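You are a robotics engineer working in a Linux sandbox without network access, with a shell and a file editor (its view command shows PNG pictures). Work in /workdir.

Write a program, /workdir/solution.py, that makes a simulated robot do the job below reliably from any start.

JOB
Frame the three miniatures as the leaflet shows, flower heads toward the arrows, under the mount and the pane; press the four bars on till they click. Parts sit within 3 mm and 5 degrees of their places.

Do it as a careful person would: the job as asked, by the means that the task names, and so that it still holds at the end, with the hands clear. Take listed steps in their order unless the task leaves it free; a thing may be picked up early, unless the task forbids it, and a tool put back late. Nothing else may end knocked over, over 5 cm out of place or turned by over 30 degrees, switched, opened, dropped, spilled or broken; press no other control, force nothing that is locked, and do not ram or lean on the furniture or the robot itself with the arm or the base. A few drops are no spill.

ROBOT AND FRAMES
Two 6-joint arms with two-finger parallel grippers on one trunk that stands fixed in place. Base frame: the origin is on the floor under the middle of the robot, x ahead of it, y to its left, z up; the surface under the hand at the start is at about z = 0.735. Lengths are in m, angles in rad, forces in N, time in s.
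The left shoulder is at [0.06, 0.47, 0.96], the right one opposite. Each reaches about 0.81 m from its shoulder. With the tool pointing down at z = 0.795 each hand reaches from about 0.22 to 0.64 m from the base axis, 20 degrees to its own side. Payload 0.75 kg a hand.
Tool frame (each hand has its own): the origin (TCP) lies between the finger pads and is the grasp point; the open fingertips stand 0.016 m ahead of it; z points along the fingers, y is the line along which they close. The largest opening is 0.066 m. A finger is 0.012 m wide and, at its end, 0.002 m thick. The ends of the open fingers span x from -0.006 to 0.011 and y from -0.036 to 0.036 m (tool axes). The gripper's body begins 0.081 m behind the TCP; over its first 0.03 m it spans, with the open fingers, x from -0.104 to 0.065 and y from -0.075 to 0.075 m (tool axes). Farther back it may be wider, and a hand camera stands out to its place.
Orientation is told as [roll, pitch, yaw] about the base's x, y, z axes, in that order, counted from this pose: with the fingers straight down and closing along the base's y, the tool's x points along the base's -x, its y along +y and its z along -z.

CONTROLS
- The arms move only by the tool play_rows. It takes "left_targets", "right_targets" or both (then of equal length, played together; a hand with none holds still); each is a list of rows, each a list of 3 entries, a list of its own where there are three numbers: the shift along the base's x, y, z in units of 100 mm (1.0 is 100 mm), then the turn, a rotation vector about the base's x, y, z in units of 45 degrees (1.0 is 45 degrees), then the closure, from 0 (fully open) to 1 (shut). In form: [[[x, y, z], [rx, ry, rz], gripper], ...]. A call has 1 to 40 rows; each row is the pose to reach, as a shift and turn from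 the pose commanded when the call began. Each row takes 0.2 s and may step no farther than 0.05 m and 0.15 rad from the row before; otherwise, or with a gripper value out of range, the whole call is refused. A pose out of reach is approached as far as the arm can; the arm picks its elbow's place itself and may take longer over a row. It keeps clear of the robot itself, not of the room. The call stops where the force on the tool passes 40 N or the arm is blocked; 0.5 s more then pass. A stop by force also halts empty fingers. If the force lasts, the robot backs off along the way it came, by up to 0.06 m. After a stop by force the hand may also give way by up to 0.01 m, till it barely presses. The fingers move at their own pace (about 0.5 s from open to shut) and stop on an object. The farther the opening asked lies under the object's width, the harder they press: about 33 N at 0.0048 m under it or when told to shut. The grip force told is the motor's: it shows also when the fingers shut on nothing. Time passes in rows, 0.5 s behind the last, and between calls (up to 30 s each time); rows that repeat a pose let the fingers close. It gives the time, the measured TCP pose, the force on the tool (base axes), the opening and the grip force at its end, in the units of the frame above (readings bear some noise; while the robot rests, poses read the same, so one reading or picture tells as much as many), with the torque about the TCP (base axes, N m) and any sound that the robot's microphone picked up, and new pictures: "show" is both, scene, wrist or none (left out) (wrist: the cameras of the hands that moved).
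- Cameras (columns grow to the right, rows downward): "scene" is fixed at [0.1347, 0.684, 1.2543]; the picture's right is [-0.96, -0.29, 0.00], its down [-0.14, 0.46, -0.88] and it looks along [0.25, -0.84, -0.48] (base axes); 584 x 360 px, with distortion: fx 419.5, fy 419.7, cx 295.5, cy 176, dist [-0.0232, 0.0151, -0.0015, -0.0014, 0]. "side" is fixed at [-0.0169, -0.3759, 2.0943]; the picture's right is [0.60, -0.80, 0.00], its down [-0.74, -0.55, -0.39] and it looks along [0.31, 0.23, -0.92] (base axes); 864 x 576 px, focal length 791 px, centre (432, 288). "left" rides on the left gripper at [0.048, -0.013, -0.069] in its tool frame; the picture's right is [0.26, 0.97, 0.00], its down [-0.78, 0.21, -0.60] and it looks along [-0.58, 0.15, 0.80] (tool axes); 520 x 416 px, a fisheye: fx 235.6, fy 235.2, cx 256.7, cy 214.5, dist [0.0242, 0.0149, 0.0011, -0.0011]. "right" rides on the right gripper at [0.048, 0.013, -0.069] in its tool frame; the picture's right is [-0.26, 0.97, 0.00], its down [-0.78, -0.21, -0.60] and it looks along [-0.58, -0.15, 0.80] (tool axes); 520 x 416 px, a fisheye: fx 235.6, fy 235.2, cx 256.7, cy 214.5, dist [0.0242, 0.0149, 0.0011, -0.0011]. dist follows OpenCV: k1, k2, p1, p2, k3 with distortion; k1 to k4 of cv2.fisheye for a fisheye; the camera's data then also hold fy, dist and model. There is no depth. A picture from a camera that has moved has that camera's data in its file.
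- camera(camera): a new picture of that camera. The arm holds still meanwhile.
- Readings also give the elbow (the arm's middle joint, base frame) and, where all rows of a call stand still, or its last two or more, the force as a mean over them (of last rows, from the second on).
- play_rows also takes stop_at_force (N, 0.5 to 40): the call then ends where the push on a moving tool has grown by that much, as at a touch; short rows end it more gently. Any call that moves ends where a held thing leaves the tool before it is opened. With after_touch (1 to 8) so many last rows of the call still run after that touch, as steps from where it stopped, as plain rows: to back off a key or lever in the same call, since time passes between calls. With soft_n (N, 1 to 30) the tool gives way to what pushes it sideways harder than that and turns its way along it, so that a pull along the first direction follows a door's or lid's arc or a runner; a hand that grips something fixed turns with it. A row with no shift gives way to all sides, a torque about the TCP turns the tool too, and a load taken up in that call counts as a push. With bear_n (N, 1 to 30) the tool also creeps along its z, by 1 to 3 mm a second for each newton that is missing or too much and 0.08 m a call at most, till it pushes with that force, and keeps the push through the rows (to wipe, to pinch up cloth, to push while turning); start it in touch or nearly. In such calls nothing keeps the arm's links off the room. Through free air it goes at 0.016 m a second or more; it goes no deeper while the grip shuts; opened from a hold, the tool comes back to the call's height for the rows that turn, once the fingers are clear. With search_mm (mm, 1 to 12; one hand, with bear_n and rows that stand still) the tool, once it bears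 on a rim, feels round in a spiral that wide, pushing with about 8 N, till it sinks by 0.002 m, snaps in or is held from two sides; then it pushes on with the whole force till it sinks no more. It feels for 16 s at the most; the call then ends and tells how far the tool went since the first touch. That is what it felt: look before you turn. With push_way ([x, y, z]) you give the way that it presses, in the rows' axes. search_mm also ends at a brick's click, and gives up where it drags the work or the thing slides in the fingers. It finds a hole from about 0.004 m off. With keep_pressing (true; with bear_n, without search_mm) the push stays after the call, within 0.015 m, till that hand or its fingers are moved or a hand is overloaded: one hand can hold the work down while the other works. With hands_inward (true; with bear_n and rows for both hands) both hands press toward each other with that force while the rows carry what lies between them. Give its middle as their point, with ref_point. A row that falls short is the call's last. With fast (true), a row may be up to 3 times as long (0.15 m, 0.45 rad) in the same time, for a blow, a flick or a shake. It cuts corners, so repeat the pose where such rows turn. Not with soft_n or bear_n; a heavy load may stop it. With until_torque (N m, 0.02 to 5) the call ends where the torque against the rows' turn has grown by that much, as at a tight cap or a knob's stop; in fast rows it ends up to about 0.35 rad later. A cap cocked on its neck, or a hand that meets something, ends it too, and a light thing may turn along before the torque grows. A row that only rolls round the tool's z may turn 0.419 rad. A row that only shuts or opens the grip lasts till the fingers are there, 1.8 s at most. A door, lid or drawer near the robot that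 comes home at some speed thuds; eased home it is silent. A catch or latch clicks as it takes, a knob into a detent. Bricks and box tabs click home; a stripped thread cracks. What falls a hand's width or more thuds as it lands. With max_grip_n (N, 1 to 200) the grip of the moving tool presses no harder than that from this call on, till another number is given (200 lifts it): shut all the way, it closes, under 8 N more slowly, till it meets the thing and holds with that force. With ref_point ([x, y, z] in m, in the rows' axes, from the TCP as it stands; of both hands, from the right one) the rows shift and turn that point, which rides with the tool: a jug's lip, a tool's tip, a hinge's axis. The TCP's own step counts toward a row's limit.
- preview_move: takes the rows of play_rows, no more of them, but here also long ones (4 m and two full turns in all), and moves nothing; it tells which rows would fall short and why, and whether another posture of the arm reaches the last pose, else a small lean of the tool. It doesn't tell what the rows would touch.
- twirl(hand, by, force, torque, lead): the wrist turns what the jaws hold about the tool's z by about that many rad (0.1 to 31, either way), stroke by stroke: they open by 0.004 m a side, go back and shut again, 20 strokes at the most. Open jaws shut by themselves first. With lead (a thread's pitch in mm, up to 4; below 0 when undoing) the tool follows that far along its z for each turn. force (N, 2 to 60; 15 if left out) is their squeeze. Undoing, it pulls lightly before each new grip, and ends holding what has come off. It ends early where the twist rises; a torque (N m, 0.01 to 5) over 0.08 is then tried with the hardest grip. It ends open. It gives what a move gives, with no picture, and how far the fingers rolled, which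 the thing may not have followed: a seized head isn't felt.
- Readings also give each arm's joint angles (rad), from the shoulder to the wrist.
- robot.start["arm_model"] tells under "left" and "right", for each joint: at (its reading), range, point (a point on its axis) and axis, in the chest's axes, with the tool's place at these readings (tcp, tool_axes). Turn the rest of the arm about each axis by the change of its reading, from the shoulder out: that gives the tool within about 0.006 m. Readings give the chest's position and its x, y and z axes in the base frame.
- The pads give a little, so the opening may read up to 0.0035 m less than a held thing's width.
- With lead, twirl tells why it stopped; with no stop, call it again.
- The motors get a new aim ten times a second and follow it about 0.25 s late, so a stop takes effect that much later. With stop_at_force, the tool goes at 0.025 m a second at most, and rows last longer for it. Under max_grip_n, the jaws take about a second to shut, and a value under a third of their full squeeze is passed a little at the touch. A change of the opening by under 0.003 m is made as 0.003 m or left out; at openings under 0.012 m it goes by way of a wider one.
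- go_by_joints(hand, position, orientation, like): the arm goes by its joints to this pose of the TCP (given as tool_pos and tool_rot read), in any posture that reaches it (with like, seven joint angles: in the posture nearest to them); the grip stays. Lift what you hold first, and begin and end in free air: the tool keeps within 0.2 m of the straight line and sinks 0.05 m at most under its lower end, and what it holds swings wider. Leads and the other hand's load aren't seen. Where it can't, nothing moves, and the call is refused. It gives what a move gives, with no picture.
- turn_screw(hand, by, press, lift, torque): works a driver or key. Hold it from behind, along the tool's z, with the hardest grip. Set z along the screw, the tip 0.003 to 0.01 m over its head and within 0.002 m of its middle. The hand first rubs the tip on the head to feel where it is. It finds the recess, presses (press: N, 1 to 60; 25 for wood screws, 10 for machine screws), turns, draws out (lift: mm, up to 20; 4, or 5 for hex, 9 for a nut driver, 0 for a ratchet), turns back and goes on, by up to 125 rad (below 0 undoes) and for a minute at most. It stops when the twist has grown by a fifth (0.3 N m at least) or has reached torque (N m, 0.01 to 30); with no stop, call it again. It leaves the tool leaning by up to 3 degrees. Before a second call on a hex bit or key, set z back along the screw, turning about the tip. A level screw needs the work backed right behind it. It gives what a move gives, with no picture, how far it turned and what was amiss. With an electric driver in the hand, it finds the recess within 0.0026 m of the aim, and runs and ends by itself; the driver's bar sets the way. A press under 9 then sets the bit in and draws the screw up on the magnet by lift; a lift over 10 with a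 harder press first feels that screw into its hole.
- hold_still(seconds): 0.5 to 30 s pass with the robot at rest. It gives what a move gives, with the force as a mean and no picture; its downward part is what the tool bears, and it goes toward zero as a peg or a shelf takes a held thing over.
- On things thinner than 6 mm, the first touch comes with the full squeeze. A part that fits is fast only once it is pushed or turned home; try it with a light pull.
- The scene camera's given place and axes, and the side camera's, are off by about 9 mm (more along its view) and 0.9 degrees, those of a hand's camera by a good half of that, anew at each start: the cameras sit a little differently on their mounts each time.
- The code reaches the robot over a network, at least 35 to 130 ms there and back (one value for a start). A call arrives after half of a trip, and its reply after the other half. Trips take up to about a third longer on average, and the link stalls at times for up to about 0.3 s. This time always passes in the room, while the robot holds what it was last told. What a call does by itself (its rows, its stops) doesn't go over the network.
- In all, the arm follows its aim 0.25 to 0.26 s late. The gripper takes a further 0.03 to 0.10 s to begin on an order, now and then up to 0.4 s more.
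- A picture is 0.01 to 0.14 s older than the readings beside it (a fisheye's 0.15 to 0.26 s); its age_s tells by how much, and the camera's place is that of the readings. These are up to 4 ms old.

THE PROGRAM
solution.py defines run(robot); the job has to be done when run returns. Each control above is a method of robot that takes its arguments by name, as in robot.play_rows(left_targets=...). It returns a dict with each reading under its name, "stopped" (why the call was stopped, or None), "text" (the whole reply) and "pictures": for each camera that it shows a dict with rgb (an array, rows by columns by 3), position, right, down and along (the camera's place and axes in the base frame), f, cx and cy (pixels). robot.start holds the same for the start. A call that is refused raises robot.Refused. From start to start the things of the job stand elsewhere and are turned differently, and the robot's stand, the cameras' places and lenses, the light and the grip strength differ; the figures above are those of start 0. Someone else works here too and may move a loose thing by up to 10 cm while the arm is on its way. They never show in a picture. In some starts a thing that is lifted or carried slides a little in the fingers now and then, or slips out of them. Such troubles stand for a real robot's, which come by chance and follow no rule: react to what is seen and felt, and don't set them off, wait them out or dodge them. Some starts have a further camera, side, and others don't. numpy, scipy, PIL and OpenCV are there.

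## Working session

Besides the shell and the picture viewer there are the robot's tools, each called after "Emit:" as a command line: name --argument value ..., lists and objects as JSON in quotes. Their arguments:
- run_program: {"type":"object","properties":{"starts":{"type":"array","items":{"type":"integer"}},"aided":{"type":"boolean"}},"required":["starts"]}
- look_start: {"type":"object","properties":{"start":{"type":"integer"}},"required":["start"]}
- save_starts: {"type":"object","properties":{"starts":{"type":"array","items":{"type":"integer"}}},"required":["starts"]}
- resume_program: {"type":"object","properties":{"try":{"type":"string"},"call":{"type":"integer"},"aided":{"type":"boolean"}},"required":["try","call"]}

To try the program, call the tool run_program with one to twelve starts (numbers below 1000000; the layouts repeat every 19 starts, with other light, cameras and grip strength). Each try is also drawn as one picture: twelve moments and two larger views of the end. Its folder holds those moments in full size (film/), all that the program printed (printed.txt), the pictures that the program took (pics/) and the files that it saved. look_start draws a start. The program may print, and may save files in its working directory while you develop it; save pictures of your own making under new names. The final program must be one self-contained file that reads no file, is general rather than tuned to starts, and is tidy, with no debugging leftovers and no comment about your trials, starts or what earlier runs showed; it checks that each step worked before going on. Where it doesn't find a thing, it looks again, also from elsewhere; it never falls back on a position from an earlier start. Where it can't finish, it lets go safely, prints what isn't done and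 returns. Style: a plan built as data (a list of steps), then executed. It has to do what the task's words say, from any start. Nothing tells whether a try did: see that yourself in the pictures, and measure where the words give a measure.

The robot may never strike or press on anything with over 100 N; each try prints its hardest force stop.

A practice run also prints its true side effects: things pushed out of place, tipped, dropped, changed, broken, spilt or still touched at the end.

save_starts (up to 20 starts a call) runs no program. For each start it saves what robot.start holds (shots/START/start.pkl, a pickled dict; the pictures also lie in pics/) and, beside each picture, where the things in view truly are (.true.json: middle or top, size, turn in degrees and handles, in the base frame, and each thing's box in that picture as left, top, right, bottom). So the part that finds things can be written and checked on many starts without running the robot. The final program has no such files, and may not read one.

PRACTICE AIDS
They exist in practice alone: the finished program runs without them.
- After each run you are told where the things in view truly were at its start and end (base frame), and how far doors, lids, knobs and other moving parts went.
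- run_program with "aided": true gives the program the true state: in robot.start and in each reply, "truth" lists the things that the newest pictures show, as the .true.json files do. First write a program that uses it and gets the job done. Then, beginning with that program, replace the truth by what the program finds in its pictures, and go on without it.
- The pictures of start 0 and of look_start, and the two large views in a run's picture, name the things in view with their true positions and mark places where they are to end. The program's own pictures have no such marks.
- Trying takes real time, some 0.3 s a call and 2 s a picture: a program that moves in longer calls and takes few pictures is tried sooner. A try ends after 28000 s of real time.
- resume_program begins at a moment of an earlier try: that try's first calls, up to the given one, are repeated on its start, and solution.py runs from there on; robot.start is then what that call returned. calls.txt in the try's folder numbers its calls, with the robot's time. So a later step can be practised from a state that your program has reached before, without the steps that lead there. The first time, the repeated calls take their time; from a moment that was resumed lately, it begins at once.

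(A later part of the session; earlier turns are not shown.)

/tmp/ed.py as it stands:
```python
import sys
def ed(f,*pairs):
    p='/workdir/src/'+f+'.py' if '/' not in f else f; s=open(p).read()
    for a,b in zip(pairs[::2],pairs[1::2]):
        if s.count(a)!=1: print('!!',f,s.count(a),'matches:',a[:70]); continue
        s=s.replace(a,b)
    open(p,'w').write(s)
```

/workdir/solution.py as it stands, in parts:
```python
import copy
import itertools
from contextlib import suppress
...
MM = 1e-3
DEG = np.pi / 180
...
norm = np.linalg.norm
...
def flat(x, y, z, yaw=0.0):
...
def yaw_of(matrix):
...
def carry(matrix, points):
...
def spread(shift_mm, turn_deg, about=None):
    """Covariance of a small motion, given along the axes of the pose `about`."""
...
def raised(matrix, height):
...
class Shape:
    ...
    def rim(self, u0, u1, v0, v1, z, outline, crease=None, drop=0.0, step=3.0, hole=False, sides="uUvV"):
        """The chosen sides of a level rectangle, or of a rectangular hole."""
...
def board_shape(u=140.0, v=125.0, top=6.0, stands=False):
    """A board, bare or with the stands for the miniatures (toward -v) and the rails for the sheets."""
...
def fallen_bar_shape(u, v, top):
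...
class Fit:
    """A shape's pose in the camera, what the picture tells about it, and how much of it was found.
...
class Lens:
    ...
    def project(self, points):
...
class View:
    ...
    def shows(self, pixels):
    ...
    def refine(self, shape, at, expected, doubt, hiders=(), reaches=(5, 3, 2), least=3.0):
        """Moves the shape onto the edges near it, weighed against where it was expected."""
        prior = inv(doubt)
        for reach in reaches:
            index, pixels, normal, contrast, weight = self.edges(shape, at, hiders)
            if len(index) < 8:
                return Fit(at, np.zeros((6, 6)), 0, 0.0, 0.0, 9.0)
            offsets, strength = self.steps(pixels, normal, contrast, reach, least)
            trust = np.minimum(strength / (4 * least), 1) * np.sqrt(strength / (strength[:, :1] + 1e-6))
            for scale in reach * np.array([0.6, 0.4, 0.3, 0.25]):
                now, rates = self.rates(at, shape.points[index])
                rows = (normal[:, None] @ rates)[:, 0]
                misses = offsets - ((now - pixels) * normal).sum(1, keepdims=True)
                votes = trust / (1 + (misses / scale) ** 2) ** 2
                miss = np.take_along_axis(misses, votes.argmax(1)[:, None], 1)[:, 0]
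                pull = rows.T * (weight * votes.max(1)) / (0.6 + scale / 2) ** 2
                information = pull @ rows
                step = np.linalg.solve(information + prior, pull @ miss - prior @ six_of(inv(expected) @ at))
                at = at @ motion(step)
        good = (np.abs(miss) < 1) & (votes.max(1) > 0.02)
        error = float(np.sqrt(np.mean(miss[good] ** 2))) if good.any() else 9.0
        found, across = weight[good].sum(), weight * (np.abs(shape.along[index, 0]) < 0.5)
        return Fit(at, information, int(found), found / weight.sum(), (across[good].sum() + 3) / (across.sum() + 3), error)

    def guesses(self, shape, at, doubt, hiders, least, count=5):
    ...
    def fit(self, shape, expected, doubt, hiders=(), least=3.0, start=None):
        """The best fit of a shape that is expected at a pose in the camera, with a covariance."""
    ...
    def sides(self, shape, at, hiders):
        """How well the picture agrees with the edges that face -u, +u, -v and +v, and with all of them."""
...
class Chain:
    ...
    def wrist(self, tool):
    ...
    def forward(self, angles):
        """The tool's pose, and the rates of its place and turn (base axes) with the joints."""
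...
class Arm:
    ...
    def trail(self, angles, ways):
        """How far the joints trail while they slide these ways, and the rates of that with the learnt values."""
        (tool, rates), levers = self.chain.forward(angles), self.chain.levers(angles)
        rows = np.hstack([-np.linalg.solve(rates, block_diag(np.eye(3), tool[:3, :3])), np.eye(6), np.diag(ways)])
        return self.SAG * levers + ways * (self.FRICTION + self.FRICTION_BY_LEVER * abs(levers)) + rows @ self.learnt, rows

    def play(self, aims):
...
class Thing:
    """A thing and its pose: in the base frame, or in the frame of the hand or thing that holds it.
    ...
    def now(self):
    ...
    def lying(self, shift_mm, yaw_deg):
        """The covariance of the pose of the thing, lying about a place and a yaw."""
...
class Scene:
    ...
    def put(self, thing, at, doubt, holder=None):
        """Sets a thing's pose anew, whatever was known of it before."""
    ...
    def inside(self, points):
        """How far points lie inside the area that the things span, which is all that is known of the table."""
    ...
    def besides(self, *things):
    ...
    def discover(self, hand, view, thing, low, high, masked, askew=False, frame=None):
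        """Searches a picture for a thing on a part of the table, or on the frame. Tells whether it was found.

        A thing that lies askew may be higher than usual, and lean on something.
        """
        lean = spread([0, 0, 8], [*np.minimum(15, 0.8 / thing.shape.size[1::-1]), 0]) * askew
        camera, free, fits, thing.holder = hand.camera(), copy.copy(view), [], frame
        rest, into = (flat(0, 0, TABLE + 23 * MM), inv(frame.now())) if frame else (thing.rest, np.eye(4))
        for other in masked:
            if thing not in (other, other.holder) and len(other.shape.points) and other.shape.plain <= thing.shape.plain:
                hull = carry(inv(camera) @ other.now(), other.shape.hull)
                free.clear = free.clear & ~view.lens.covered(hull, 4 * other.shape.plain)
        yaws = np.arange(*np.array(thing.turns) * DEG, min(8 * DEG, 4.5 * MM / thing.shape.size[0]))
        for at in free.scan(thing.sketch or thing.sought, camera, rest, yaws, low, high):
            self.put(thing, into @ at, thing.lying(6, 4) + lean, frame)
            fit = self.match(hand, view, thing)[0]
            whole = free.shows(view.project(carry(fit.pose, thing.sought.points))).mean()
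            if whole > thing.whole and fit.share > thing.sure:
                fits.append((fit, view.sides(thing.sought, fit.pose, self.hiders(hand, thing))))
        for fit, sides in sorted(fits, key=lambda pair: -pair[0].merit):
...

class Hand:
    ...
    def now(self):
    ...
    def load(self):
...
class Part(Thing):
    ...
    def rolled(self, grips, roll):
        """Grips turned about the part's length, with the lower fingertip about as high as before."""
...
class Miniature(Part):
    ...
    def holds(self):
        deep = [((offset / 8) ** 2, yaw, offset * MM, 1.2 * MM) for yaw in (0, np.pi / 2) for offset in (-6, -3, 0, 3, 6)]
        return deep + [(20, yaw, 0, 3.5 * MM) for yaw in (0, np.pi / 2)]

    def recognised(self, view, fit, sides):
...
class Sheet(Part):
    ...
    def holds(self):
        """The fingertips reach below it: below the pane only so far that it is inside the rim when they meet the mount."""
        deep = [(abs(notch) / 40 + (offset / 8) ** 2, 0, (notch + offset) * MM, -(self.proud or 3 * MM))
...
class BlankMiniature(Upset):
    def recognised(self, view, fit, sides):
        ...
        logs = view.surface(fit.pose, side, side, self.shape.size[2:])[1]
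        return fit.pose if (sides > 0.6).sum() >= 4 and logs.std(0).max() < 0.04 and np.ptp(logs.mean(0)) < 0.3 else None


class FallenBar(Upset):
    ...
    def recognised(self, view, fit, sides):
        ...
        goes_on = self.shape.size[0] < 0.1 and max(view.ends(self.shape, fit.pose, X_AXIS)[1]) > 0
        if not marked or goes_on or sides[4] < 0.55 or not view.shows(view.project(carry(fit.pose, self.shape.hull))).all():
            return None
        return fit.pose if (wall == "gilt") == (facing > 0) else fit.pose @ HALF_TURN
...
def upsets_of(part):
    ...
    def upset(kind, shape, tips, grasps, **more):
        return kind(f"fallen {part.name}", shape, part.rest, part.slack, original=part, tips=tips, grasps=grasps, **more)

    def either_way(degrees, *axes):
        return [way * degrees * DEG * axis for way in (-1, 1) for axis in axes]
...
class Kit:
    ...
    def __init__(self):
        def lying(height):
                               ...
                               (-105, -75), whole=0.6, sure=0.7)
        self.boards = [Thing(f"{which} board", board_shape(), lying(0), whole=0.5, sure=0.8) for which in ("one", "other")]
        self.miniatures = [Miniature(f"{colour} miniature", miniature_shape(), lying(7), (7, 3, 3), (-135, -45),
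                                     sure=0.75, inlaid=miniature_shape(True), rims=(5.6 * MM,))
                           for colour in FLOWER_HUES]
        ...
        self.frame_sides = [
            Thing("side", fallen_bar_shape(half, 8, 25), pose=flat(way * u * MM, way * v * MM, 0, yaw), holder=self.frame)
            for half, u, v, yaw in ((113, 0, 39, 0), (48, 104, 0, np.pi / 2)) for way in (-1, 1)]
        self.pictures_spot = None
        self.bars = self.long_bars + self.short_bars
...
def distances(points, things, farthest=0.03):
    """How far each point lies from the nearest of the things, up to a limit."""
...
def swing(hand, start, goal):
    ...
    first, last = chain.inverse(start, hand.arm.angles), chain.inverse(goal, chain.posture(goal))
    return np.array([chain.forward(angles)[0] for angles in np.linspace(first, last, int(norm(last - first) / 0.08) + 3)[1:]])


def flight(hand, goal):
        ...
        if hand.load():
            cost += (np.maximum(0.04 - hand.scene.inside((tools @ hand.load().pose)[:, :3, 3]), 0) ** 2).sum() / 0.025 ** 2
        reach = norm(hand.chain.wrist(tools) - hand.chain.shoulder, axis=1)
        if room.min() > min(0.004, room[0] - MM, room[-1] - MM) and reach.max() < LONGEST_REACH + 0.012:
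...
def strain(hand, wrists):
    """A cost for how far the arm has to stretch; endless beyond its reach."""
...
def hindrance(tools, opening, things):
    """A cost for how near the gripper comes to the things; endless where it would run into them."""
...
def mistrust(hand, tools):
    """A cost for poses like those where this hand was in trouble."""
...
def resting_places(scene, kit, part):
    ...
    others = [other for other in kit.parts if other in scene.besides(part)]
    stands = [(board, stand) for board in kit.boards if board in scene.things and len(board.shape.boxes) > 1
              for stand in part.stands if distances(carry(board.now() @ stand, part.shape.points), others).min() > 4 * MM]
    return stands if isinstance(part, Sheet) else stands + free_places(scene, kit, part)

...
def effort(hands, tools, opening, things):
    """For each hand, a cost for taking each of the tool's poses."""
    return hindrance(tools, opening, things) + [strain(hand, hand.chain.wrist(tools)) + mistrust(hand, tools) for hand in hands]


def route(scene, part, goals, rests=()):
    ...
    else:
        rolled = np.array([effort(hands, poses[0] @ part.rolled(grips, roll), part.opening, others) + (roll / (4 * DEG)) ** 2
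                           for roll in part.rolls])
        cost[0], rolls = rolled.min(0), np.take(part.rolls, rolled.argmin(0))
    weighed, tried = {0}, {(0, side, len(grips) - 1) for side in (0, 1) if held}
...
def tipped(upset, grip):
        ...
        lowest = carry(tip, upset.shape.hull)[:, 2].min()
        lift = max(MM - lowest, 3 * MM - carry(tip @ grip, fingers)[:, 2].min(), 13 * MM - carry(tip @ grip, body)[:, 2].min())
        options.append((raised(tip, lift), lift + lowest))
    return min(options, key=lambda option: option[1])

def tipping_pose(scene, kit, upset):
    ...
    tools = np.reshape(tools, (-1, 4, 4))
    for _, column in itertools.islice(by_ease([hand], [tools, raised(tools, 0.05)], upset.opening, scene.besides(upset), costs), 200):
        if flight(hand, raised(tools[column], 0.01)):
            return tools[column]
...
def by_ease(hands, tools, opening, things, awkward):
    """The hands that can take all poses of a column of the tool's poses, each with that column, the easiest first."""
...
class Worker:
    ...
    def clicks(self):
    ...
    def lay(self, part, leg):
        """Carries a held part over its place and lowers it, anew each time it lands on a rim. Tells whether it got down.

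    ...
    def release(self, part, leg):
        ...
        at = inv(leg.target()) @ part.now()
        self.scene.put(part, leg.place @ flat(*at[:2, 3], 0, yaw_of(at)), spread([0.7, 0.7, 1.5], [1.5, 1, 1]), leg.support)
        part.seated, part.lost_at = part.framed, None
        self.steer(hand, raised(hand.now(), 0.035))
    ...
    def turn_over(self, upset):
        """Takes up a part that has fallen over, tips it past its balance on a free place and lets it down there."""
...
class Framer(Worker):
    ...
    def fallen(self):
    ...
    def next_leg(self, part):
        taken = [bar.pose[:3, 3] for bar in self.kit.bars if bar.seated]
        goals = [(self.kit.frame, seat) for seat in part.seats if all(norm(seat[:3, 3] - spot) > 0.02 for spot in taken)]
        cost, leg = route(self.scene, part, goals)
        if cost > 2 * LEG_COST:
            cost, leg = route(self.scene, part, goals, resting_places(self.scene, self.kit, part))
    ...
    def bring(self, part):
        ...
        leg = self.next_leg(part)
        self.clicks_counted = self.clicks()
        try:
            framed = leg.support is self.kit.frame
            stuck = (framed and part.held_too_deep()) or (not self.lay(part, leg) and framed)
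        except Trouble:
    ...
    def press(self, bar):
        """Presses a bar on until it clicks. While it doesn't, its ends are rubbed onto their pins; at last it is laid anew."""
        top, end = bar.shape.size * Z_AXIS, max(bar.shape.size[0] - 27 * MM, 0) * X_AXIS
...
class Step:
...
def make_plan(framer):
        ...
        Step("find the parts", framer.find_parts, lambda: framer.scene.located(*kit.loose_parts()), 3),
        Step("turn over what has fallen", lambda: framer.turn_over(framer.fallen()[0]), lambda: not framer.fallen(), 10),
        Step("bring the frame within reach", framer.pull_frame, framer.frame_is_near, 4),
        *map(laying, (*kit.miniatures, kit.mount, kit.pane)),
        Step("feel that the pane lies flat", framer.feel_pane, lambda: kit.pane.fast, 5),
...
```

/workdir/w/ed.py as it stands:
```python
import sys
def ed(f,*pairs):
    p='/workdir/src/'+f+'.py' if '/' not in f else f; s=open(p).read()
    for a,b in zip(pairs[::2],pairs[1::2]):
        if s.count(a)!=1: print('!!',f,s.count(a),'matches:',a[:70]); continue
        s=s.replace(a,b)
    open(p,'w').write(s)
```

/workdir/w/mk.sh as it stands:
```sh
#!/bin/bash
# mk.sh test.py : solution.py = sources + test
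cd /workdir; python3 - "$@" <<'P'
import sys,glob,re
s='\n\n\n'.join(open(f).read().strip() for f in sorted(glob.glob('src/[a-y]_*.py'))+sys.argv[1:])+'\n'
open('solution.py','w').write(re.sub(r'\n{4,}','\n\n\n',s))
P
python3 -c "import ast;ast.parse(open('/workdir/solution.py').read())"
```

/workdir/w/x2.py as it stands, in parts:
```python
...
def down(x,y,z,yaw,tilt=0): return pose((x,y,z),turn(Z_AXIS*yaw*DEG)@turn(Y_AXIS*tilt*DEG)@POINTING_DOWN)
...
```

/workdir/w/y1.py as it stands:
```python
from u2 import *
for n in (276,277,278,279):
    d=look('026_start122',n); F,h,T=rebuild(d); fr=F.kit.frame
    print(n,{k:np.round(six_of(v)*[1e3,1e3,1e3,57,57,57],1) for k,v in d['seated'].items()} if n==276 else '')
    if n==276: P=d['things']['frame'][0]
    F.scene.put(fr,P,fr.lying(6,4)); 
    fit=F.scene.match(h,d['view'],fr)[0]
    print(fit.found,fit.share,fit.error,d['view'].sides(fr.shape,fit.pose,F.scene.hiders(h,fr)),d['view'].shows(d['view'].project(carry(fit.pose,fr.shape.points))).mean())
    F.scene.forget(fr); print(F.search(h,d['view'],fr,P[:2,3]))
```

```bash
cd /workdir/w; python3 - <<'E'
from ed import ed
ed('a_geom','import copy\n','''"""Frames three miniatures as the leaflet shows, lays the mount and the pane on them and presses the four bars on.

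The hands' cameras fit the edges of the things' shapes. A Kalman filter takes these fits in, and so learns both where
the things lie and how far the arms' readings are off. The plan at the end of the file is a list of steps, each with
its own check; the first step that is not done is the one to be tried next.
"""
import copy
''')
ed('c_track','''        return Fit(at, information, int(found), found / weight.sum(), (across[good].sum() + 3) / (across.sum() + 3), error)
''','''        crosswise = (across[good].sum() + 3) / (across.sum() + 3)
        return Fit(at, information, int(found), found / weight.sum(), crosswise, error)
''')
ed('d_arm','''        return self.SAG * levers + ways * (self.FRICTION + self.FRICTION_BY_LEVER * abs(levers)) + rows @ self.learnt, rows
''','''        friction = self.FRICTION + self.FRICTION_BY_LEVER * abs(levers)
        return self.SAG * levers + ways * friction + rows @ self.learnt, rows
''')
ed('e_scene','''            if thing not in (other, other.holder) and len(other.shape.points) and other.shape.plain <= thing.shape.plain:
''','''            apart = thing not in (other, other.holder)
            if apart and len(other.shape.points) and other.shape.plain <= thing.shape.plain:
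''')
ed('f_things','''        deep = [((offset / 8) ** 2, yaw, offset * MM, 1.2 * MM) for yaw in (0, np.pi / 2) for offset in (-6, -3, 0, 3, 6)]
''','''        deep = [((offset / 8) ** 2, yaw, offset * MM, 1.2 * MM)
                for yaw in (0, np.pi / 2) for offset in (-6, -3, 0, 3, 6)]
''',
'''"""The fingertips reach below it: below the pane only so far that it is inside the rim when they meet the mount."""''',
'''"""The fingertips reach below it, but so little that the pane is inside the rim when they meet the mount."""''',
'''        return fit.pose if (sides > 0.6).sum() >= 4 and logs.std(0).max() < 0.04 and np.ptp(logs.mean(0)) < 0.3 else None
''','''        blank = logs.std(0).max() < 0.04 and np.ptp(logs.mean(0)) < 0.3
        return fit.pose if blank and (sides > 0.6).sum() >= 4 else None
''',
'''        if not marked or goes_on or sides[4] < 0.55 or not view.shows(view.project(carry(fit.pose, self.shape.hull))).all():
''','''        in_sight = view.shows(view.project(carry(fit.pose, self.shape.hull))).all()
        if not marked or goes_on or sides[4] < 0.55 or not in_sight:
''',
'''        return kind(f"fallen {part.name}", shape, part.rest, part.slack, original=part, tips=tips, grasps=grasps, **more)
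''','''        return kind(f"fallen {part.name}", shape, part.rest, part.slack,
                    original=part, tips=tips, grasps=grasps, **more)
''',
'''        self.boards = [Thing(f"{which} board", board_shape(), lying(0), whole=0.5, sure=0.8) for which in ("one", "other")]
''','''        self.boards = [Thing(f"{which} board", board_shape(), lying(0), whole=0.5, sure=0.8)
                       for which in ("one", "other")]
''',
'''            Thing("side", fallen_bar_shape(half, 8, 25), pose=flat(way * u * MM, way * v * MM, 0, yaw), holder=self.frame)
            for half, u, v, yaw in ((113, 0, 39, 0), (48, 104, 0, np.pi / 2)) for way in (-1, 1)]
''','''            Thing("side", fallen_bar_shape(half, 8, 25), pose=flat(way * u, way * v, 0, yaw), holder=self.frame)
            for half, u, v, yaw in ((113, 0, 39, 0), (48, 104, 0, np.pi / 2)) for way in (-MM, MM)]
''')
ed('g_move','''    return np.array([chain.forward(angles)[0] for angles in np.linspace(first, last, int(norm(last - first) / 0.08) + 3)[1:]])
''','''    count = int(norm(last - first) / 0.08) + 3
    return np.array([chain.forward(angles)[0] for angles in np.linspace(first, last, count)[1:]])
''',
'''            cost += (np.maximum(0.04 - hand.scene.inside((tools @ hand.load().pose)[:, :3, 3]), 0) ** 2).sum() / 0.025 ** 2
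''','''            inside = hand.scene.inside((tools @ hand.load().pose)[:, :3, 3])
            cost += (np.maximum(0.04 - inside, 0) ** 2).sum() / 0.025 ** 2
''')
ed('h_plan','''    stands = [(board, stand) for board in kit.boards if board in scene.things and len(board.shape.boxes) > 1
              for stand in part.stands if distances(carry(board.now() @ stand, part.shape.points), others).min() > 4 * MM]
''','''    boards = [board for board in kit.boards if board in scene.things and len(board.shape.boxes) > 1]
    stands = [(board, stand) for board, stand in itertools.product(boards, part.stands)
              if distances(carry(board.now() @ stand, part.shape.points), others).min() > 4 * MM]
''',
'''    return hindrance(tools, opening, things) + [strain(hand, hand.chain.wrist(tools)) + mistrust(hand, tools) for hand in hands]
''','''    by_hand = [strain(hand, hand.chain.wrist(tools)) + mistrust(hand, tools) for hand in hands]
    return hindrance(tools, opening, things) + by_hand
''',
'''        rolled = np.array([effort(hands, poses[0] @ part.rolled(grips, roll), part.opening, others) + (roll / (4 * DEG)) ** 2
                           for roll in part.rolls])
''','''        rolled = np.array([effort(hands, poses[0] @ part.rolled(grips, roll), part.opening, others)
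                           + (roll / (4 * DEG)) ** 2 for roll in part.rolls])
''',
'''        lift = max(MM - lowest, 3 * MM - carry(tip @ grip, fingers)[:, 2].min(), 13 * MM - carry(tip @ grip, body)[:, 2].min())
''','''        lift = max(MM - lowest, 3 * MM - carry(tip @ grip, fingers)[:, 2].min(),
                   13 * MM - carry(tip @ grip, body)[:, 2].min())
''',
'''    for _, column in itertools.islice(by_ease([hand], [tools, raised(tools, 0.05)], upset.opening, scene.besides(upset), costs), 200):
''','''    choices = by_ease([hand], [tools, raised(tools, 0.05)], upset.opening, scene.besides(upset), costs)
    for _, column in itertools.islice(choices, 200):
''')
ed('i_skills','''"""Carries a held part over its place and lowers it, anew each time it lands on a rim. Tells whether it got down.''',
'''"""Carries a held part over its place and lowers it, anew if it lands on a rim. Tells whether it got down.''',
'''        self.scene.put(part, leg.place @ flat(*at[:2, 3], 0, yaw_of(at)), spread([0.7, 0.7, 1.5], [1.5, 1, 1]), leg.support)
''','''        laid = leg.place @ flat(*at[:2, 3], 0, yaw_of(at))
        self.scene.put(part, laid, spread([0.7, 0.7, 1.5], [1.5, 1, 1]), leg.support)
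''')
ed('j_job','''        goals = [(self.kit.frame, seat) for seat in part.seats if all(norm(seat[:3, 3] - spot) > 0.02 for spot in taken)]
''','''        goals = [(self.kit.frame, seat) for seat in part.seats
                 if all(norm(seat[:3, 3] - spot) > 0.02 for spot in taken)]
''',
'''"""Presses a bar on until it clicks. While it doesn't, its ends are rubbed onto their pins; at last it is laid anew."""''',
'''"""Presses a bar on until it clicks. If it doesn't, its ends are rubbed onto their pins, or it is laid anew."""''',
'''        Step("turn over what has fallen", lambda: framer.turn_over(framer.fallen()[0]), lambda: not framer.fallen(), 10),
''','''        Step("turn over what has fallen", lambda: framer.turn_over(framer.fallen()[0]),
             lambda: not framer.fallen(), 10),
''',
'''        self.clicks_counted = self.clicks()
        try:
            framed = leg.support is self.kit.frame
''','''        self.clicks_counted, framed = self.clicks(), leg.support is self.kit.frame
        try:
''')
E
cd ..; w/mk.sh; awk 'length>120{print FILENAME": "FNR": "length}' solution.py; export OMP_NUM_THREADS=1 OPENBLAS_NUM_THREADS=1; cd w; python3 p1.py 3 11; python3 y1.py | tail -9
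```

```text
3: pimi[r4/30] pumi[l12/5(402,57,-131) r2/25] yemi[l11/20(380,-39,-90) r0/5] mo[l14/5(399,97,-86) r4/25] pa[l16/15(399,97,-86) r4/25 R20] filo[r0/5 R0] selo[r2/15 R15] fish[r3/20 R0] sesh[r4/25 R20] 6s
11: pimi[r6/30] pumi[l11/15(380,-19,-135) r0/10] yemi[l11/15(380,-19,-135) r0/5] mo[l16/10(424,114,-89) r6/25] pa[l20/20(424,114,-89) r5/30 R15] filo[r0/0 R0] selo[r0/10 R10] fish[r0/0 R0] sesh[r7/30 R20] 5s
279 
224 0.7357486482420703 0.30514884957944644 [0.86 0.73 0.61 0.91 0.81] 0.9732142857142857
Thing(name='frame', shape=<dev.Shape object at 0x7f323c42cd70>, rest=array([[1.  , 0.  , 0.  , 0.  ],
       [0.  , 1.  , 0.  , 0.  ],
       [0.  , 0.  , 1.  , 0.73],
       [0.  , 0.  , 0.  , 1.  ]]), slack=(0.3, 0.1, 0.1), turns=(-150, -30), whole=0.7, sure=0.7, enough=0.65, least=3.0, sketch=None, pose=array([[ 0.01,  1.  ,  0.  ,  0.42],
       [-1.  ,  0.01,  0.  ,  0.05],
       [ 0.  , -0.  ,  1.  ,  0.73],
       [ 0.  ,  0.  ,  0.  ,  1.  ]]), holder=None, slot=slice(63, 69, None), lost_at=None, losses=0, seated=False)
```

Emit:
run_program --starts '[122,124,200,201,202,203,204,205,206,207,208,209]' --aided false

```text
start 122: the program ran to its end; ended at 891 s after 810 calls; force stops 0; side effects: none; picture: runs/027_start122/film.png
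truly, at the start (base frame, m): triple picture frame middle [0.395, 0.066, 0.751], turned -88.0 degrees; pink cosmos miniature middle [0.308, 0.275, 0.749], turned -85.0 degrees; purple agapanthus miniature middle [0.293, 0.435, 0.749], turned -85.0 degrees; yellow daisy miniature middle [0.301, 0.355, 0.749], turned -85.0 degrees; green window mount middle [0.385, 0.363, 0.75], turned -85.0 degrees; clear pane middle [0.475, 0.371, 0.75], turned -85.0 degrees; long frame bar middle [0.248, -0.218, 0.741], turned 92.0 degrees; long frame bar middle [0.425, -0.22, 0.747], turned -90.0 degrees; short frame bar middle [0.48, -0.104, 0.747], turned -123.0 degrees; short frame bar middle [0.498, -0.198, 0.747], turned 100.0 degrees; board for pictures middle [0.385, 0.363, 0.742], turned -85.0 degrees; leaflet middle [0.622, 0.065, 0.882], turned -90.0 degrees; board for frame bars middle [0.4, -0.22, 0.738], turned -90.0 degrees
truly, at the end (base frame, m): triple picture frame middle [0.397, 0.064, 0.751], turned -87.0 degrees; pink cosmos miniature middle [0.394, 0.124, 0.752], turned -87.0 degrees; purple agapanthus miniature middle [0.398, 0.065, 0.752], turned -87.0 degrees; yellow daisy miniature middle [0.4, 0.003, 0.752], turned -87.0 degrees; green window mount middle [0.398, 0.064, 0.756], turned 93.0 degrees; clear pane middle [0.398, 0.063, 0.758], turned 93.0 degrees; long frame bar middle [0.36, 0.062, 0.767], turned -87.0 degrees; long frame bar middle [0.434, 0.066, 0.767], turned -87.0 degrees; short frame bar middle [0.402, -0.038, 0.767], turned -87.0 degrees; short frame bar middle [0.392, 0.166, 0.767], turned -87.0 degrees; board for pictures middle [0.385, 0.363, 0.742], turned -85.0 degrees; board for frame bars middle [0.4, -0.22, 0.738],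 turned -90.0 degrees
lay the first long bar in: the first long bar slipped out of the right hand
lay the first short bar in: the first short bar is not where it was
lay the first short bar in: the first short bar slid in the jaws
lay the second short bar in: the second short bar slid in the jaws
lay the second short bar in: the second short bar slid in the jaws
lay the second short bar in: the second short bar slid in the jaws
Done.

start 124: the program ran to its end; ended at 677 s after 294 calls; force stops 0; side effects: none; picture: runs/027_start124/film.png
truly, at the start (base frame, m): triple picture frame middle [0.361, 0.064, 0.751], turned -94.0 degrees; pink cosmos miniature middle [0.23, 0.281, 0.749], turned -96.0 degrees; purple agapanthus miniature middle [0.247, 0.44, 0.749], turned -96.0 degrees; yellow daisy miniature middle [0.239, 0.36, 0.749], turned -96.0 degrees; green window mount middle [0.323, 0.352, 0.75], turned -96.0 degrees; clear pane middle [0.413, 0.342, 0.75], turned -96.0 degrees; long frame bar middle [0.519, -0.287, 0.745], turned -63.0 degrees; long frame bar middle [0.373, -0.238, 0.747], turned -88.0 degrees; short frame bar middle [0.459, 0.014, 0.741], turned -16.0 degrees; short frame bar middle [0.322, -0.175, 0.747], turned -33.0 degrees; board for pictures middle [0.323, 0.352, 0.742], turned -96.0 degrees; leaflet middle [0.559, 0.083, 0.882], turned -90.0 degrees; board for frame bars middle [0.349, -0.239, 0.738], turned -88.0 degrees; leaflet middle [0.574, -0.165, 1.417], turned -90.0 degrees
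truly, at the end (base frame, m): triple picture frame middle [0.361, 0.063, 0.751], turned -95.0 degrees; pink cosmos miniature middle [0.365, 0.124, 0.752], turned -94.0 degrees; purple agapanthus miniature middle [0.295, 0.152, 0.751], turned -64.0 degrees; yellow daisy miniature middle [0.239, 0.36, 0.749], turned -96.0 degrees; green window mount middle [0.323, 0.352, 0.75], turned -96.0 degrees; clear pane middle [0.413, 0.342, 0.75], turned -96.0 degrees; long frame bar middle [0.519, -0.287, 0.745], turned -63.0 degrees; long frame bar middle [0.373, -0.238, 0.747], turned -88.0 degrees; short frame bar middle [0.459, 0.014, 0.741], turned -16.0 degrees; short frame bar middle [0.322, -0.175, 0.747], turned -33.0 degrees; board for pictures middle [0.323, 0.352, 0.742], turned -96.0 degrees; board for frame bars middle [0.349, -0.239, 0.738], turned -88.0 degrees
lay the pink miniature in: the pink miniature slid in the jaws
lay the purple miniature in: the purple miniature slipped out of the left hand
lay the purple miniature in: the purple miniature moved as the fingers came down
lay the purple miniature in: the purple miniature is not where it was
lay the purple miniature in: the purple miniature moved as the fingers came down
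lay the purple miniature in: the purple miniature is not where it was
lay the purple miniature in: the purple miniature moved as the fingers came down
lay the purple miniature in: the purple miniature is not where it was
lay the purple miniature in: the purple miniature lies otherwise than it seemed from afar
lay the purple miniature in: the purple miniature lies otherwise than it seemed from afar
lay the purple miniature in: the purple miniature is not where it was
lay the purple miniature in: the purple miniature moved as the fingers came down
lay the purple miniature in: the purple miniature is not where it was
lay the purple miniature in: the purple miniature lies otherwise than it seemed from afar
lay the purple miniature in: the purple miniature moved as the fingers came down
lay the purple miniature in: the purple miniature is not where it was
lay the purple miniature in: the purple miniature moved as the fingers came down
lay the purple miniature in: the purple miniature is not where it was
Not done: lay the purple miniature in; lay the yellow miniature in; lay the mount in; lay the pane in; feel that the pane lies flat; lay the first long bar in; press the first long bar on; lay the second long bar in; press the second long bar on; lay the first short bar in; press the first short bar on; lay the second short bar in; press the second short bar on

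start 200: the program ran to its end; ended at 926 s after 700 calls; force stops 0; side effects: none; picture: runs/027_start200/film.png
truly, at the start (base frame, m): triple picture frame middle [0.361, 0.064, 0.751], turned -94.0 degrees; pink cosmos miniature middle [0.23, 0.281, 0.749], turned -96.0 degrees; purple agapanthus miniature middle [0.247, 0.44, 0.749], turned -96.0 degrees; yellow daisy miniature middle [0.239, 0.36, 0.749], turned -96.0 degrees; green window mount middle [0.323, 0.352, 0.75], turned -96.0 degrees; clear pane middle [0.413, 0.342, 0.75], turned -96.0 degrees; long frame bar middle [0.519, -0.287, 0.745], turned -63.0 degrees; long frame bar middle [0.373, -0.238, 0.747], turned -88.0 degrees; short frame bar middle [0.459, 0.014, 0.741], turned -16.0 degrees; short frame bar middle [0.322, -0.175, 0.747], turned -33.0 degrees; board for pictures middle [0.323, 0.352, 0.742], turned -96.0 degrees; leaflet middle [0.559, 0.083, 0.882], turned -90.0 degrees; board for frame bars middle [0.349, -0.239, 0.738], turned -88.0 degrees
truly, at the end (base frame, m): triple picture frame middle [0.366, 0.061, 0.751], turned -95.0 degrees; pink cosmos miniature middle [0.371, 0.121, 0.752], turned -95.0 degrees; purple agapanthus miniature middle [0.366, 0.062, 0.752], turned -95.0 degrees; yellow daisy miniature middle [0.361, 0.001, 0.752], turned -95.0 degrees; green window mount middle [0.365, 0.062, 0.756], turned -95.0 degrees; clear pane middle [0.365, 0.06, 0.758], turned 85.0 degrees; long frame bar middle [0.403, 0.058, 0.767], turned 85.0 degrees; long frame bar middle [0.329, 0.064, 0.767], turned 85.0 degrees; short frame bar middle [0.375, 0.163, 0.767], turned 85.0 degrees; short frame bar middle [0.357, -0.041, 0.767],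 turned -95.0 degrees; board for pictures middle [0.323, 0.352, 0.742], turned -96.0 degrees; board for frame bars middle [0.349, -0.239, 0.738], turned -88.0 degrees
Done.

start 201: the program ran to its end; ended at 996 s after 912 calls; force stops 0; side effects: none; picture: runs/027_start201/film.png
truly, at the start (base frame, m): triple picture frame middle [0.491, -0.13, 0.751], turned -107.0 degrees; pink cosmos miniature middle [0.425, 0.075, 0.749], turned -89.0 degrees; purple agapanthus miniature middle [0.422, 0.235, 0.749], turned -89.0 degrees; yellow daisy miniature middle [0.424, 0.155, 0.749], turned -89.0 degrees; green window mount middle [0.509, 0.157, 0.75], turned -89.0 degrees; clear pane middle [0.599, 0.158, 0.75], turned -89.0 degrees; long frame bar middle [0.54, -0.487, 0.747], turned 90.0 degrees; long frame bar middle [0.503, -0.422, 0.747], turned -93.0 degrees; short frame bar middle [0.442, -0.491, 0.747], turned -137.0 degrees; short frame bar middle [0.36, -0.315, 0.747], turned -126.0 degrees; board for pictures middle [0.509, 0.157, 0.742], turned -89.0 degrees; board for frame bars middle [0.478, -0.421, 0.738], turned -93.0 degrees; leaflet middle [0.716, -0.11, 0.882], turned -90.0 degrees
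truly, at the end (base frame, m): triple picture frame middle [0.493, -0.128, 0.751], turned -107.0 degrees; pink cosmos miniature middle [0.51, -0.07, 0.752], turned -107.0 degrees; purple agapanthus miniature middle [0.493, -0.128, 0.752], turned -107.0 degrees; yellow daisy miniature middle [0.476, -0.185, 0.752], turned -107.0 degrees; green window mount middle [0.492, -0.128, 0.756], turned -107.0 degrees; clear pane middle [0.492, -0.128, 0.758], turned -107.0 degrees; long frame bar middle [0.528, -0.139, 0.767], turned -107.0 degrees; long frame bar middle [0.458, -0.117, 0.767], turned -107.0 degrees; short frame bar middle [0.523, -0.03, 0.767], turned 72.0 degrees; short frame bar middle [0.463, -0.225, 0.767], turned -107.0 degrees; board for frame bars middle [0.478, -0.421, 0.738], turned -93.0 degrees; board for pictures middle [0.509, 0.157, 0.742], turned -89.0 degrees
lay the first long bar in: the first long bar slipped out of the right hand
lay the second long bar in: the second long bar slipped out of the right hand
lay the second short bar in: the second short bar is not where it was
Done.

start 202: the program ran to its end; ended at 845 s after 746 calls; force stops 0; side effects: none; picture: runs/027_start202/film.png
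truly, at the start (base frame, m): triple picture frame middle [0.445, -0.088, 0.751], turned -82.0 degrees; pink cosmos miniature middle [0.331, 0.122, 0.749], turned -87.0 degrees; purple agapanthus miniature middle [0.323, 0.281, 0.749], turned -87.0 degrees; yellow daisy miniature middle [0.327, 0.201, 0.749], turned -87.0 degrees; green window mount middle [0.412, 0.206, 0.75], turned -87.0 degrees; clear pane middle [0.501, 0.21, 0.75], turned -87.0 degrees; long frame bar middle [0.535, -0.439, 0.746], turned -172.0 degrees; long frame bar middle [0.395, -0.396, 0.747], turned -92.0 degrees; short frame bar middle [0.292, -0.054, 0.741], turned -27.0 degrees; short frame bar middle [0.321, -0.448, 0.747], turned -47.0 degrees; board for pictures middle [0.412, 0.206, 0.742], turned -87.0 degrees; leaflet middle [0.622, -0.085, 0.882], turned -90.0 degrees; board for frame bars middle [0.37, -0.395, 0.738], turned -92.0 degrees
truly, at the end (base frame, m): triple picture frame middle [0.446, -0.087, 0.751], turned -82.0 degrees; pink cosmos miniature middle [0.447, -0.088, 0.752], turned -82.0 degrees; purple agapanthus miniature middle [0.455, -0.147, 0.752], turned -81.0 degrees; yellow daisy miniature middle [0.437, -0.028, 0.752], turned -82.0 degrees; green window mount middle [0.446, -0.088, 0.756], turned -82.0 degrees; clear pane middle [0.447, -0.088, 0.758], turned -82.0 degrees; long frame bar middle [0.483, -0.082, 0.767], turned -82.0 degrees; long frame bar middle [0.41, -0.093, 0.767], turned 98.0 degrees; short frame bar middle [0.461, -0.188, 0.767], turned 98.0 degrees; short frame bar middle [0.432, 0.014, 0.767], turned 98.0 degrees; board for frame bars middle [0.37, -0.395, 0.738], turned -92.0 degrees; board for pictures middle [0.412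, 0.206, 0.742], turned -87.0 degrees
lay the mount in: the mount slipped out of the left hand
lay the first long bar in: the first long bar is not where it was
Done.

start 203: the program ran to its end; ended at 794 s after 715 calls; force stops 0; side effects: none; picture: runs/027_start203/film.png
truly, at the start (base frame, m): triple picture frame middle [0.464, -0.032, 0.751], turned -88.0 degrees; pink cosmos miniature middle [0.378, 0.164, 0.749], turned -81.0 degrees; purple agapanthus miniature middle [0.353, 0.322, 0.749], turned -81.0 degrees; yellow daisy miniature middle [0.365, 0.243, 0.749], turned -81.0 degrees; green window mount middle [0.449, 0.256, 0.75], turned -81.0 degrees; clear pane middle [0.538, 0.27, 0.75], turned -81.0 degrees; long frame bar middle [0.558, -0.257, 0.747], turned -87.0 degrees; long frame bar middle [0.471, -0.307, 0.747], turned -89.0 degrees; short frame bar middle [0.305, -0.121, 0.741], turned -96.0 degrees; short frame bar middle [0.28, -0.268, 0.741], turned 21.0 degrees; board for pictures middle [0.449, 0.256, 0.742], turned -81.0 degrees; leaflet middle [0.672, -0.035, 0.882], turned -90.0 degrees; board for frame bars middle [0.446, -0.307, 0.738], turned -89.0 degrees
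truly, at the end (base frame, m): triple picture frame middle [0.465, -0.031, 0.751], turned -88.0 degrees; pink cosmos miniature middle [0.463, 0.029, 0.752], turned -88.0 degrees; purple agapanthus miniature middle [0.465, -0.031, 0.752], turned -87.0 degrees; yellow daisy miniature middle [0.467, -0.091, 0.752], turned -88.0 degrees; green window mount middle [0.466, -0.032, 0.756], turned -88.0 degrees; clear pane middle [0.465, -0.032, 0.758], turned -88.0 degrees; long frame bar middle [0.502, -0.03, 0.767], turned -88.0 degrees; long frame bar middle [0.428, -0.033, 0.767], turned 92.0 degrees; short frame bar middle [0.47, -0.133, 0.767], turned -88.0 degrees; short frame bar middle [0.461, 0.071, 0.767], turned -87.0 degrees; board for frame bars middle [0.446, -0.307, 0.738], turned -89.0 degrees; board for pictures middle [0.449, 0.256, 0.742], turned -81.0 degrees
feel that the pane lies flat: the frame is not where it was
Done.

start 204: the program ran to its end; ended at 667 s after 568 calls; force stops 0; side effects: none; picture: runs/027_start204/film.png
truly, at the start (base frame, m): triple picture frame middle [0.47, 0.065, 0.751], turned -90.0 degrees; pink cosmos miniature middle [0.366, 0.282, 0.749], turned -93.0 degrees; purple agapanthus miniature middle [0.374, 0.442, 0.749], turned -93.0 degrees; yellow daisy miniature middle [0.37, 0.362, 0.749], turned -93.0 degrees; green window mount middle [0.455, 0.358, 0.75], turned -93.0 degrees; clear pane middle [0.545, 0.353, 0.75], turned -93.0 degrees; long frame bar middle [0.303, -0.261, 0.745], turned -78.0 degrees; long frame bar middle [0.475, -0.22, 0.747], turned -90.0 degrees; short frame bar middle [0.356, 0.108, 0.741], turned 73.0 degrees; short frame bar middle [0.338,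 0.017, 0.741], turned -135.0 degrees; board for pictures middle [0.455, 0.358, 0.742], turned -93.0 degrees; leaflet middle [0.672, 0.065, 0.882], turned -90.0 degrees; board for frame bars middle [0.45, -0.22, 0.738], turned -90.0 degrees
truly, at the end (base frame, m): triple picture frame middle [0.473, 0.064, 0.751], turned -90.0 degrees; pink cosmos miniature middle [0.473, 0.123, 0.752], turned -90.0 degrees; purple agapanthus miniature middle [0.473, 0.064, 0.752], turned -90.0 degrees; yellow daisy miniature middle [0.472, 0.003, 0.752], turned -90.0 degrees; green window mount middle [0.472, 0.064, 0.756], turned 90.0 degrees; clear pane middle [0.473, 0.064, 0.758], turned -91.0 degrees; long frame bar middle [0.51, 0.064, 0.767], turned -90.0 degrees; long frame bar middle [0.436, 0.064, 0.767], turned -90.0 degrees; short frame bar middle [0.473, 0.166, 0.767], turned 88.0 degrees; short frame bar middle [0.473, -0.038, 0.767], turned 90.0 degrees; board for pictures middle [0.455, 0.358, 0.742], turned -93.0 degrees; board for frame bars middle [0.45, -0.22, 0.738], turned -90.0 degrees
lay the yellow miniature in: the yellow miniature slipped out of the left hand
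Done.

start 205: the program ran to its end; ended at 712 s after 626 calls; force stops 0; side effects: none; picture: runs/027_start205/film.png
truly, at the start (base frame, m): triple picture frame middle [0.405, 0.017, 0.751], turned -76.0 degrees; pink cosmos miniature middle [0.283, 0.234, 0.749], turned -93.0 degrees; purple agapanthus miniature middle [0.291, 0.394, 0.749], turned -93.0 degrees; yellow daisy miniature middle [0.287, 0.314, 0.749], turned -93.0 degrees; green window mount middle [0.372, 0.31, 0.75], turned -93.0 degrees; clear pane middle [0.462, 0.305, 0.75], turned -93.0 degrees; long frame bar middle [0.253, -0.257, 0.745], turned -74.0 degrees; long frame bar middle [0.425, -0.264, 0.747], turned -90.0 degrees; short frame bar middle [0.235, 0.038, 0.741], turned -165.0 degrees; short frame bar middle [0.502, -0.359, 0.747], turned -95.0 degrees; leaflet middle [0.609, -0.008, 0.882], turned -90.0 degrees; board for frame bars middle [0.4, -0.264, 0.738], turned -90.0 degrees; board for pictures middle [0.372, 0.31, 0.742], turned -93.0 degrees
truly, at the end (base frame, m): triple picture frame middle [0.404, 0.022, 0.751], turned -76.0 degrees; pink cosmos miniature middle [0.389, 0.08, 0.752], turned -76.0 degrees; purple agapanthus miniature middle [0.404, 0.022, 0.752], turned -76.0 degrees; yellow daisy miniature middle [0.418, -0.036, 0.752], turned -76.0 degrees; green window mount middle [0.403, 0.022, 0.756], turned 104.0 degrees; clear pane middle [0.403, 0.023, 0.758], turned 104.0 degrees; long frame bar middle [0.368, 0.012, 0.767], turned -76.0 degrees; long frame bar middle [0.439, 0.031, 0.767], turned 104.0 degrees; short frame bar middle [0.378, 0.12, 0.767], turned -76.0 degrees; short frame bar middle [0.429, -0.077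, 0.767], turned -75.0 degrees; board for pictures middle [0.372, 0.31, 0.742], turned -93.0 degrees; board for frame bars middle [0.4, -0.264, 0.738], turned -90.0 degrees
lay the first short bar in: the left hand stopped: it could not reach its goal
lay the first short bar in: the right hand stopped: it could not reach its goal
lay the first short bar in: the first short bar slid in the jaws
lay the second short bar in: the second short bar is not where it was
Done.

start 206: the program ran to its end; ended at 800 s after 742 calls; force stops 0; side effects: none; picture: runs/027_start206/film.png
truly, at the start (base frame, m): triple picture frame middle [0.588, -0.029, 0.751], turned -89.0 degrees; pink cosmos miniature middle [0.457, 0.164, 0.749], turned -88.0 degrees; purple agapanthus miniature middle [0.452, 0.324, 0.749], turned -88.0 degrees; yellow daisy miniature middle [0.455, 0.244, 0.749], turned -88.0 degrees; green window mount middle [0.54, 0.246, 0.75], turned -88.0 degrees; clear pane middle [0.63, 0.249, 0.75], turned -88.0 degrees; long frame bar middle [0.421, -0.139, 0.744], turned 79.0 degrees; long frame bar middle [0.575, -0.32, 0.747], turned -90.0 degrees; short frame bar middle [0.389, -0.287, 0.741], turned 78.0 degrees; short frame bar middle [0.391, -0.375, 0.741], turned -118.0 degrees; board for frame bars middle [0.55, -0.32, 0.738], turned -90.0 degrees; board for pictures middle [0.54, 0.246, 0.742], turned -88.0 degrees
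truly, at the end (base frame, m): triple picture frame middle [0.504, -0.028, 0.751], turned -89.0 degrees; pink cosmos miniature middle [0.503, 0.033, 0.752], turned -89.0 degrees; purple agapanthus miniature middle [0.505, -0.027, 0.752], turned -89.0 degrees; yellow daisy miniature middle [0.506, -0.088, 0.752], turned -89.0 degrees; green window mount middle [0.504, -0.027, 0.756], turned -89.0 degrees; clear pane middle [0.503, -0.029, 0.758], turned -89.0 degrees; long frame bar middle [0.467, -0.029, 0.767], turned -89.0 degrees; long frame bar middle [0.541, -0.027, 0.767], turned -89.0 degrees; short frame bar middle [0.506, -0.13, 0.767], turned -89.0 degrees; short frame bar middle [0.503, 0.074, 0.767], turned -89.0 degrees; board for frame bars middle [0.55, -0.32, 0.738], turned -90.0 degrees; board for pictures middle [0.54, 0.246, 0.742], turned -88.0 degrees
lay the first short bar in: the first short bar slid in the jaws
lay the second short bar in: the second short bar slid in the jaws
Done.

start 207: the program ran to its end; ended at 612 s after 537 calls; force stops 0; side effects: none; picture: runs/027_start207/film.png
truly, at the start (base frame, m): triple picture frame middle [0.434, -0.127, 0.751], turned -98.0 degrees; pink cosmos miniature middle [0.317, 0.076, 0.749], turned -86.0 degrees; purple agapanthus miniature middle [0.306, 0.236, 0.749], turned -86.0 degrees; yellow daisy miniature middle [0.312, 0.156, 0.749], turned -86.0 degrees; green window mount middle [0.396, 0.161, 0.75], turned -86.0 degrees; clear pane middle [0.486, 0.167, 0.75], turned -86.0 degrees; long frame bar middle [0.484, -0.416, 0.747], turned -93.0 degrees; long frame bar middle [0.425, -0.412, 0.747], turned -93.0 degrees; short frame bar middle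 [0.594, -0.455, 0.741], turned -163.0 degrees; short frame bar middle [0.289, -0.09, 0.741], turned 135.0 degrees; board for pictures middle [0.396, 0.161, 0.742], turned -86.0 degrees; leaflet middle [0.614, -0.131, 0.882], turned -89.0 degrees; board for frame bars middle [0.4, -0.411, 0.738], turned -93.0 degrees; leaflet middle [0.624, -0.365, 1.417], turned -90.0 degrees
truly, at the end (base frame, m): triple picture frame middle [0.435, -0.126, 0.751], turned -98.0 degrees; pink cosmos miniature middle [0.426, -0.186, 0.752], turned -98.0 degrees; purple agapanthus miniature middle [0.435, -0.127, 0.752], turned -98.0 degrees; yellow daisy miniature middle [0.443, -0.067, 0.752], turned -98.0 degrees; green window mount middle [0.435, -0.127, 0.756], turned -99.0 degrees; clear pane middle [0.435, -0.127, 0.758], turned -99.0 degrees; long frame bar middle [0.398, -0.121, 0.767], turned -98.0 degrees; long frame bar middle [0.471, -0.132, 0.767], turned -98.0 degrees; short frame bar middle [0.449, -0.025, 0.767], turned -98.0 degrees; short frame bar middle [0.42, -0.227, 0.767], turned -98.0 degrees; board for frame bars middle [0.4, -0.411, 0.738], turned -93.0 degrees; board for pictures middle [0.396, 0.161, 0.742], turned -86.0 degrees
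Done.

start 208: the program ran to its end; ended at 825 s after 756 calls; force stops 0; side effects: none; picture: runs/027_start208/film.png
truly, at the start (base frame, m): triple picture frame middle [0.484, 0.025, 0.751], turned -88.0 degrees; pink cosmos miniature middle [0.334, 0.225, 0.749], turned -91.0 degrees; purple agapanthus miniature middle [0.338, 0.385, 0.749], turned -91.0 degrees; yellow daisy miniature middle [0.336, 0.305, 0.749], turned -91.0 degrees; green window mount middle [0.421, 0.303, 0.75], turned -91.0 degrees; clear pane middle [0.511, 0.301, 0.75], turned -91.0 degrees; long frame bar middle [0.577, -0.309, 0.747], turned -53.0 degrees; long frame bar middle [0.462, -0.248, 0.747], turned -89.0 degrees; short frame bar middle [0.341, 0.051, 0.741], turned 168.0 degrees; short frame bar middle [0.397, -0.349, 0.747], turned 85.0 degrees; board for pictures middle [0.421, 0.303, 0.742], turned -91.0 degrees; board for frame bars middle [0.437, -0.249, 0.738], turned -89.0 degrees; leaflet middle [0.662, 0.019, 0.882], turned -91.0 degrees
truly, at the end (base frame, m): triple picture frame middle [0.485, 0.024, 0.751], turned -89.0 degrees; pink cosmos miniature middle [0.484, 0.084, 0.752], turned -89.0 degrees; purple agapanthus miniature middle [0.485, 0.025, 0.752], turned -88.0 degrees; yellow daisy miniature middle [0.487, -0.036, 0.752], turned -88.0 degrees; green window mount middle [0.485, 0.024, 0.756], turned -89.0 degrees; clear pane middle [0.484, 0.024, 0.758], turned 91.0 degrees; long frame bar middle [0.522, 0.025, 0.767], turned 91.0 degrees; long frame bar middle [0.448, 0.023, 0.767], turned -89.0 degrees; short frame bar middle [0.482, 0.126, 0.767], turned 91.0 degrees; short frame bar middle [0.487, -0.078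, 0.767], turned 91.0 degrees; board for pictures middle [0.421, 0.303, 0.742], turned -91.0 degrees; board for frame bars middle [0.437, -0.249, 0.738], turned -89.0 degrees
lay the yellow miniature in: the yellow miniature slid in the jaws
lay the first short bar in: the first short bar slid in the jaws
lay the first short bar in: the first short bar slid in the jaws
lay the second short bar in: the second short bar slid in the jaws
Done.

start 209: the program ran to its end; ended at 689 s after 609 calls; force stops 0; side effects: none; picture: runs/027_start209/film.png
truly, at the start (base frame, m): triple picture frame middle [0.453, -0.128, 0.751], turned -82.0 degrees; pink cosmos miniature middle [0.368, 0.078, 0.749], turned -83.0 degrees; purple agapanthus miniature middle [0.348, 0.237, 0.749], turned -83.0 degrees; yellow daisy miniature middle [0.358, 0.157, 0.749], turned -83.0 degrees; green window mount middle [0.442, 0.168, 0.75], turned -83.0 degrees; clear pane middle [0.532, 0.18, 0.75], turned -83.0 degrees; long frame bar middle [0.557, -0.261, 0.746], turned -92.0 degrees; long frame bar middle [0.454, -0.428, 0.747], turned -97.0 degrees; short frame bar middle [0.684, -0.451, 0.741], turned -102.0 degrees; short frame bar middle [0.338, -0.13, 0.741], turned 25.0 degrees; board for pictures middle [0.442, 0.168, 0.742], turned -83.0 degrees; board for frame bars middle [0.429, -0.425, 0.738], turned -97.0 degrees; leaflet middle [0.672, -0.135, 0.882], turned -90.0 degrees
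truly, at the end (base frame, m): triple picture frame middle [0.457, -0.123, 0.751], turned -81.0 degrees; pink cosmos miniature middle [0.447, -0.064, 0.752], turned -81.0 degrees; purple agapanthus miniature middle [0.456, -0.124, 0.752], turned -82.0 degrees; yellow daisy miniature middle [0.466, -0.183, 0.752], turned -81.0 degrees; green window mount middle [0.456, -0.123, 0.756], turned -81.0 degrees; clear pane middle [0.457, -0.123, 0.758], turned -82.0 degrees; long frame bar middle [0.493, -0.117, 0.767], turned -81.0 degrees; long frame bar middle [0.42, -0.128, 0.767], turned -81.0 degrees; short frame bar middle [0.441, -0.022, 0.767], turned -81.0 degrees; short frame bar middle [0.472, -0.224, 0.767], turned 98.0 degrees; board for frame bars middle [0.429, -0.425, 0.738], turned -97.0 degrees; board for pictures middle [0.442, 0.168, 0.742], turned -83.0 degrees
Done.
```

```bash
cd /workdir; cp solution.py w/final_027.py; ls runs/027_start124 runs/027_start124/film; ls runs/027_start124/pics | wc -l; ls runs/027_start124/pics | tail -8; head -5 runs/027_start124/calls.txt | cut -c1-200; for s in 122 200 201 202 203 204 205 206 207 208 209; do echo $s $(grep -ci "snap\|click" runs/027_start$s/calls.txt); done
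```

```text
runs/027_start124:
calls.txt
film
film.png
pics
printed.txt
solution.py

runs/027_start124/film:
00_0s.png
01_17s.png
02_64s.png
03_102s.png
04_130s.png
05_186s.png
06_265s.png
07_313s.png
08_394s.png
09_465s.png
10_568s.png
11_677s.png
278
320_left.json
320_left.png
322_left.json
322_left.png
324_left.json
324_left.png
326_left.json
326_left.png
1 3.6 s play_rows
2 5.2 s play_rows
3 5.3 s camera
4 6.3 s hold_still
5 6.4 s camera
122 0
200 0
201 0
202 0
203 0
204 0
205 0
206 0
207 0
208 0
209 0
```

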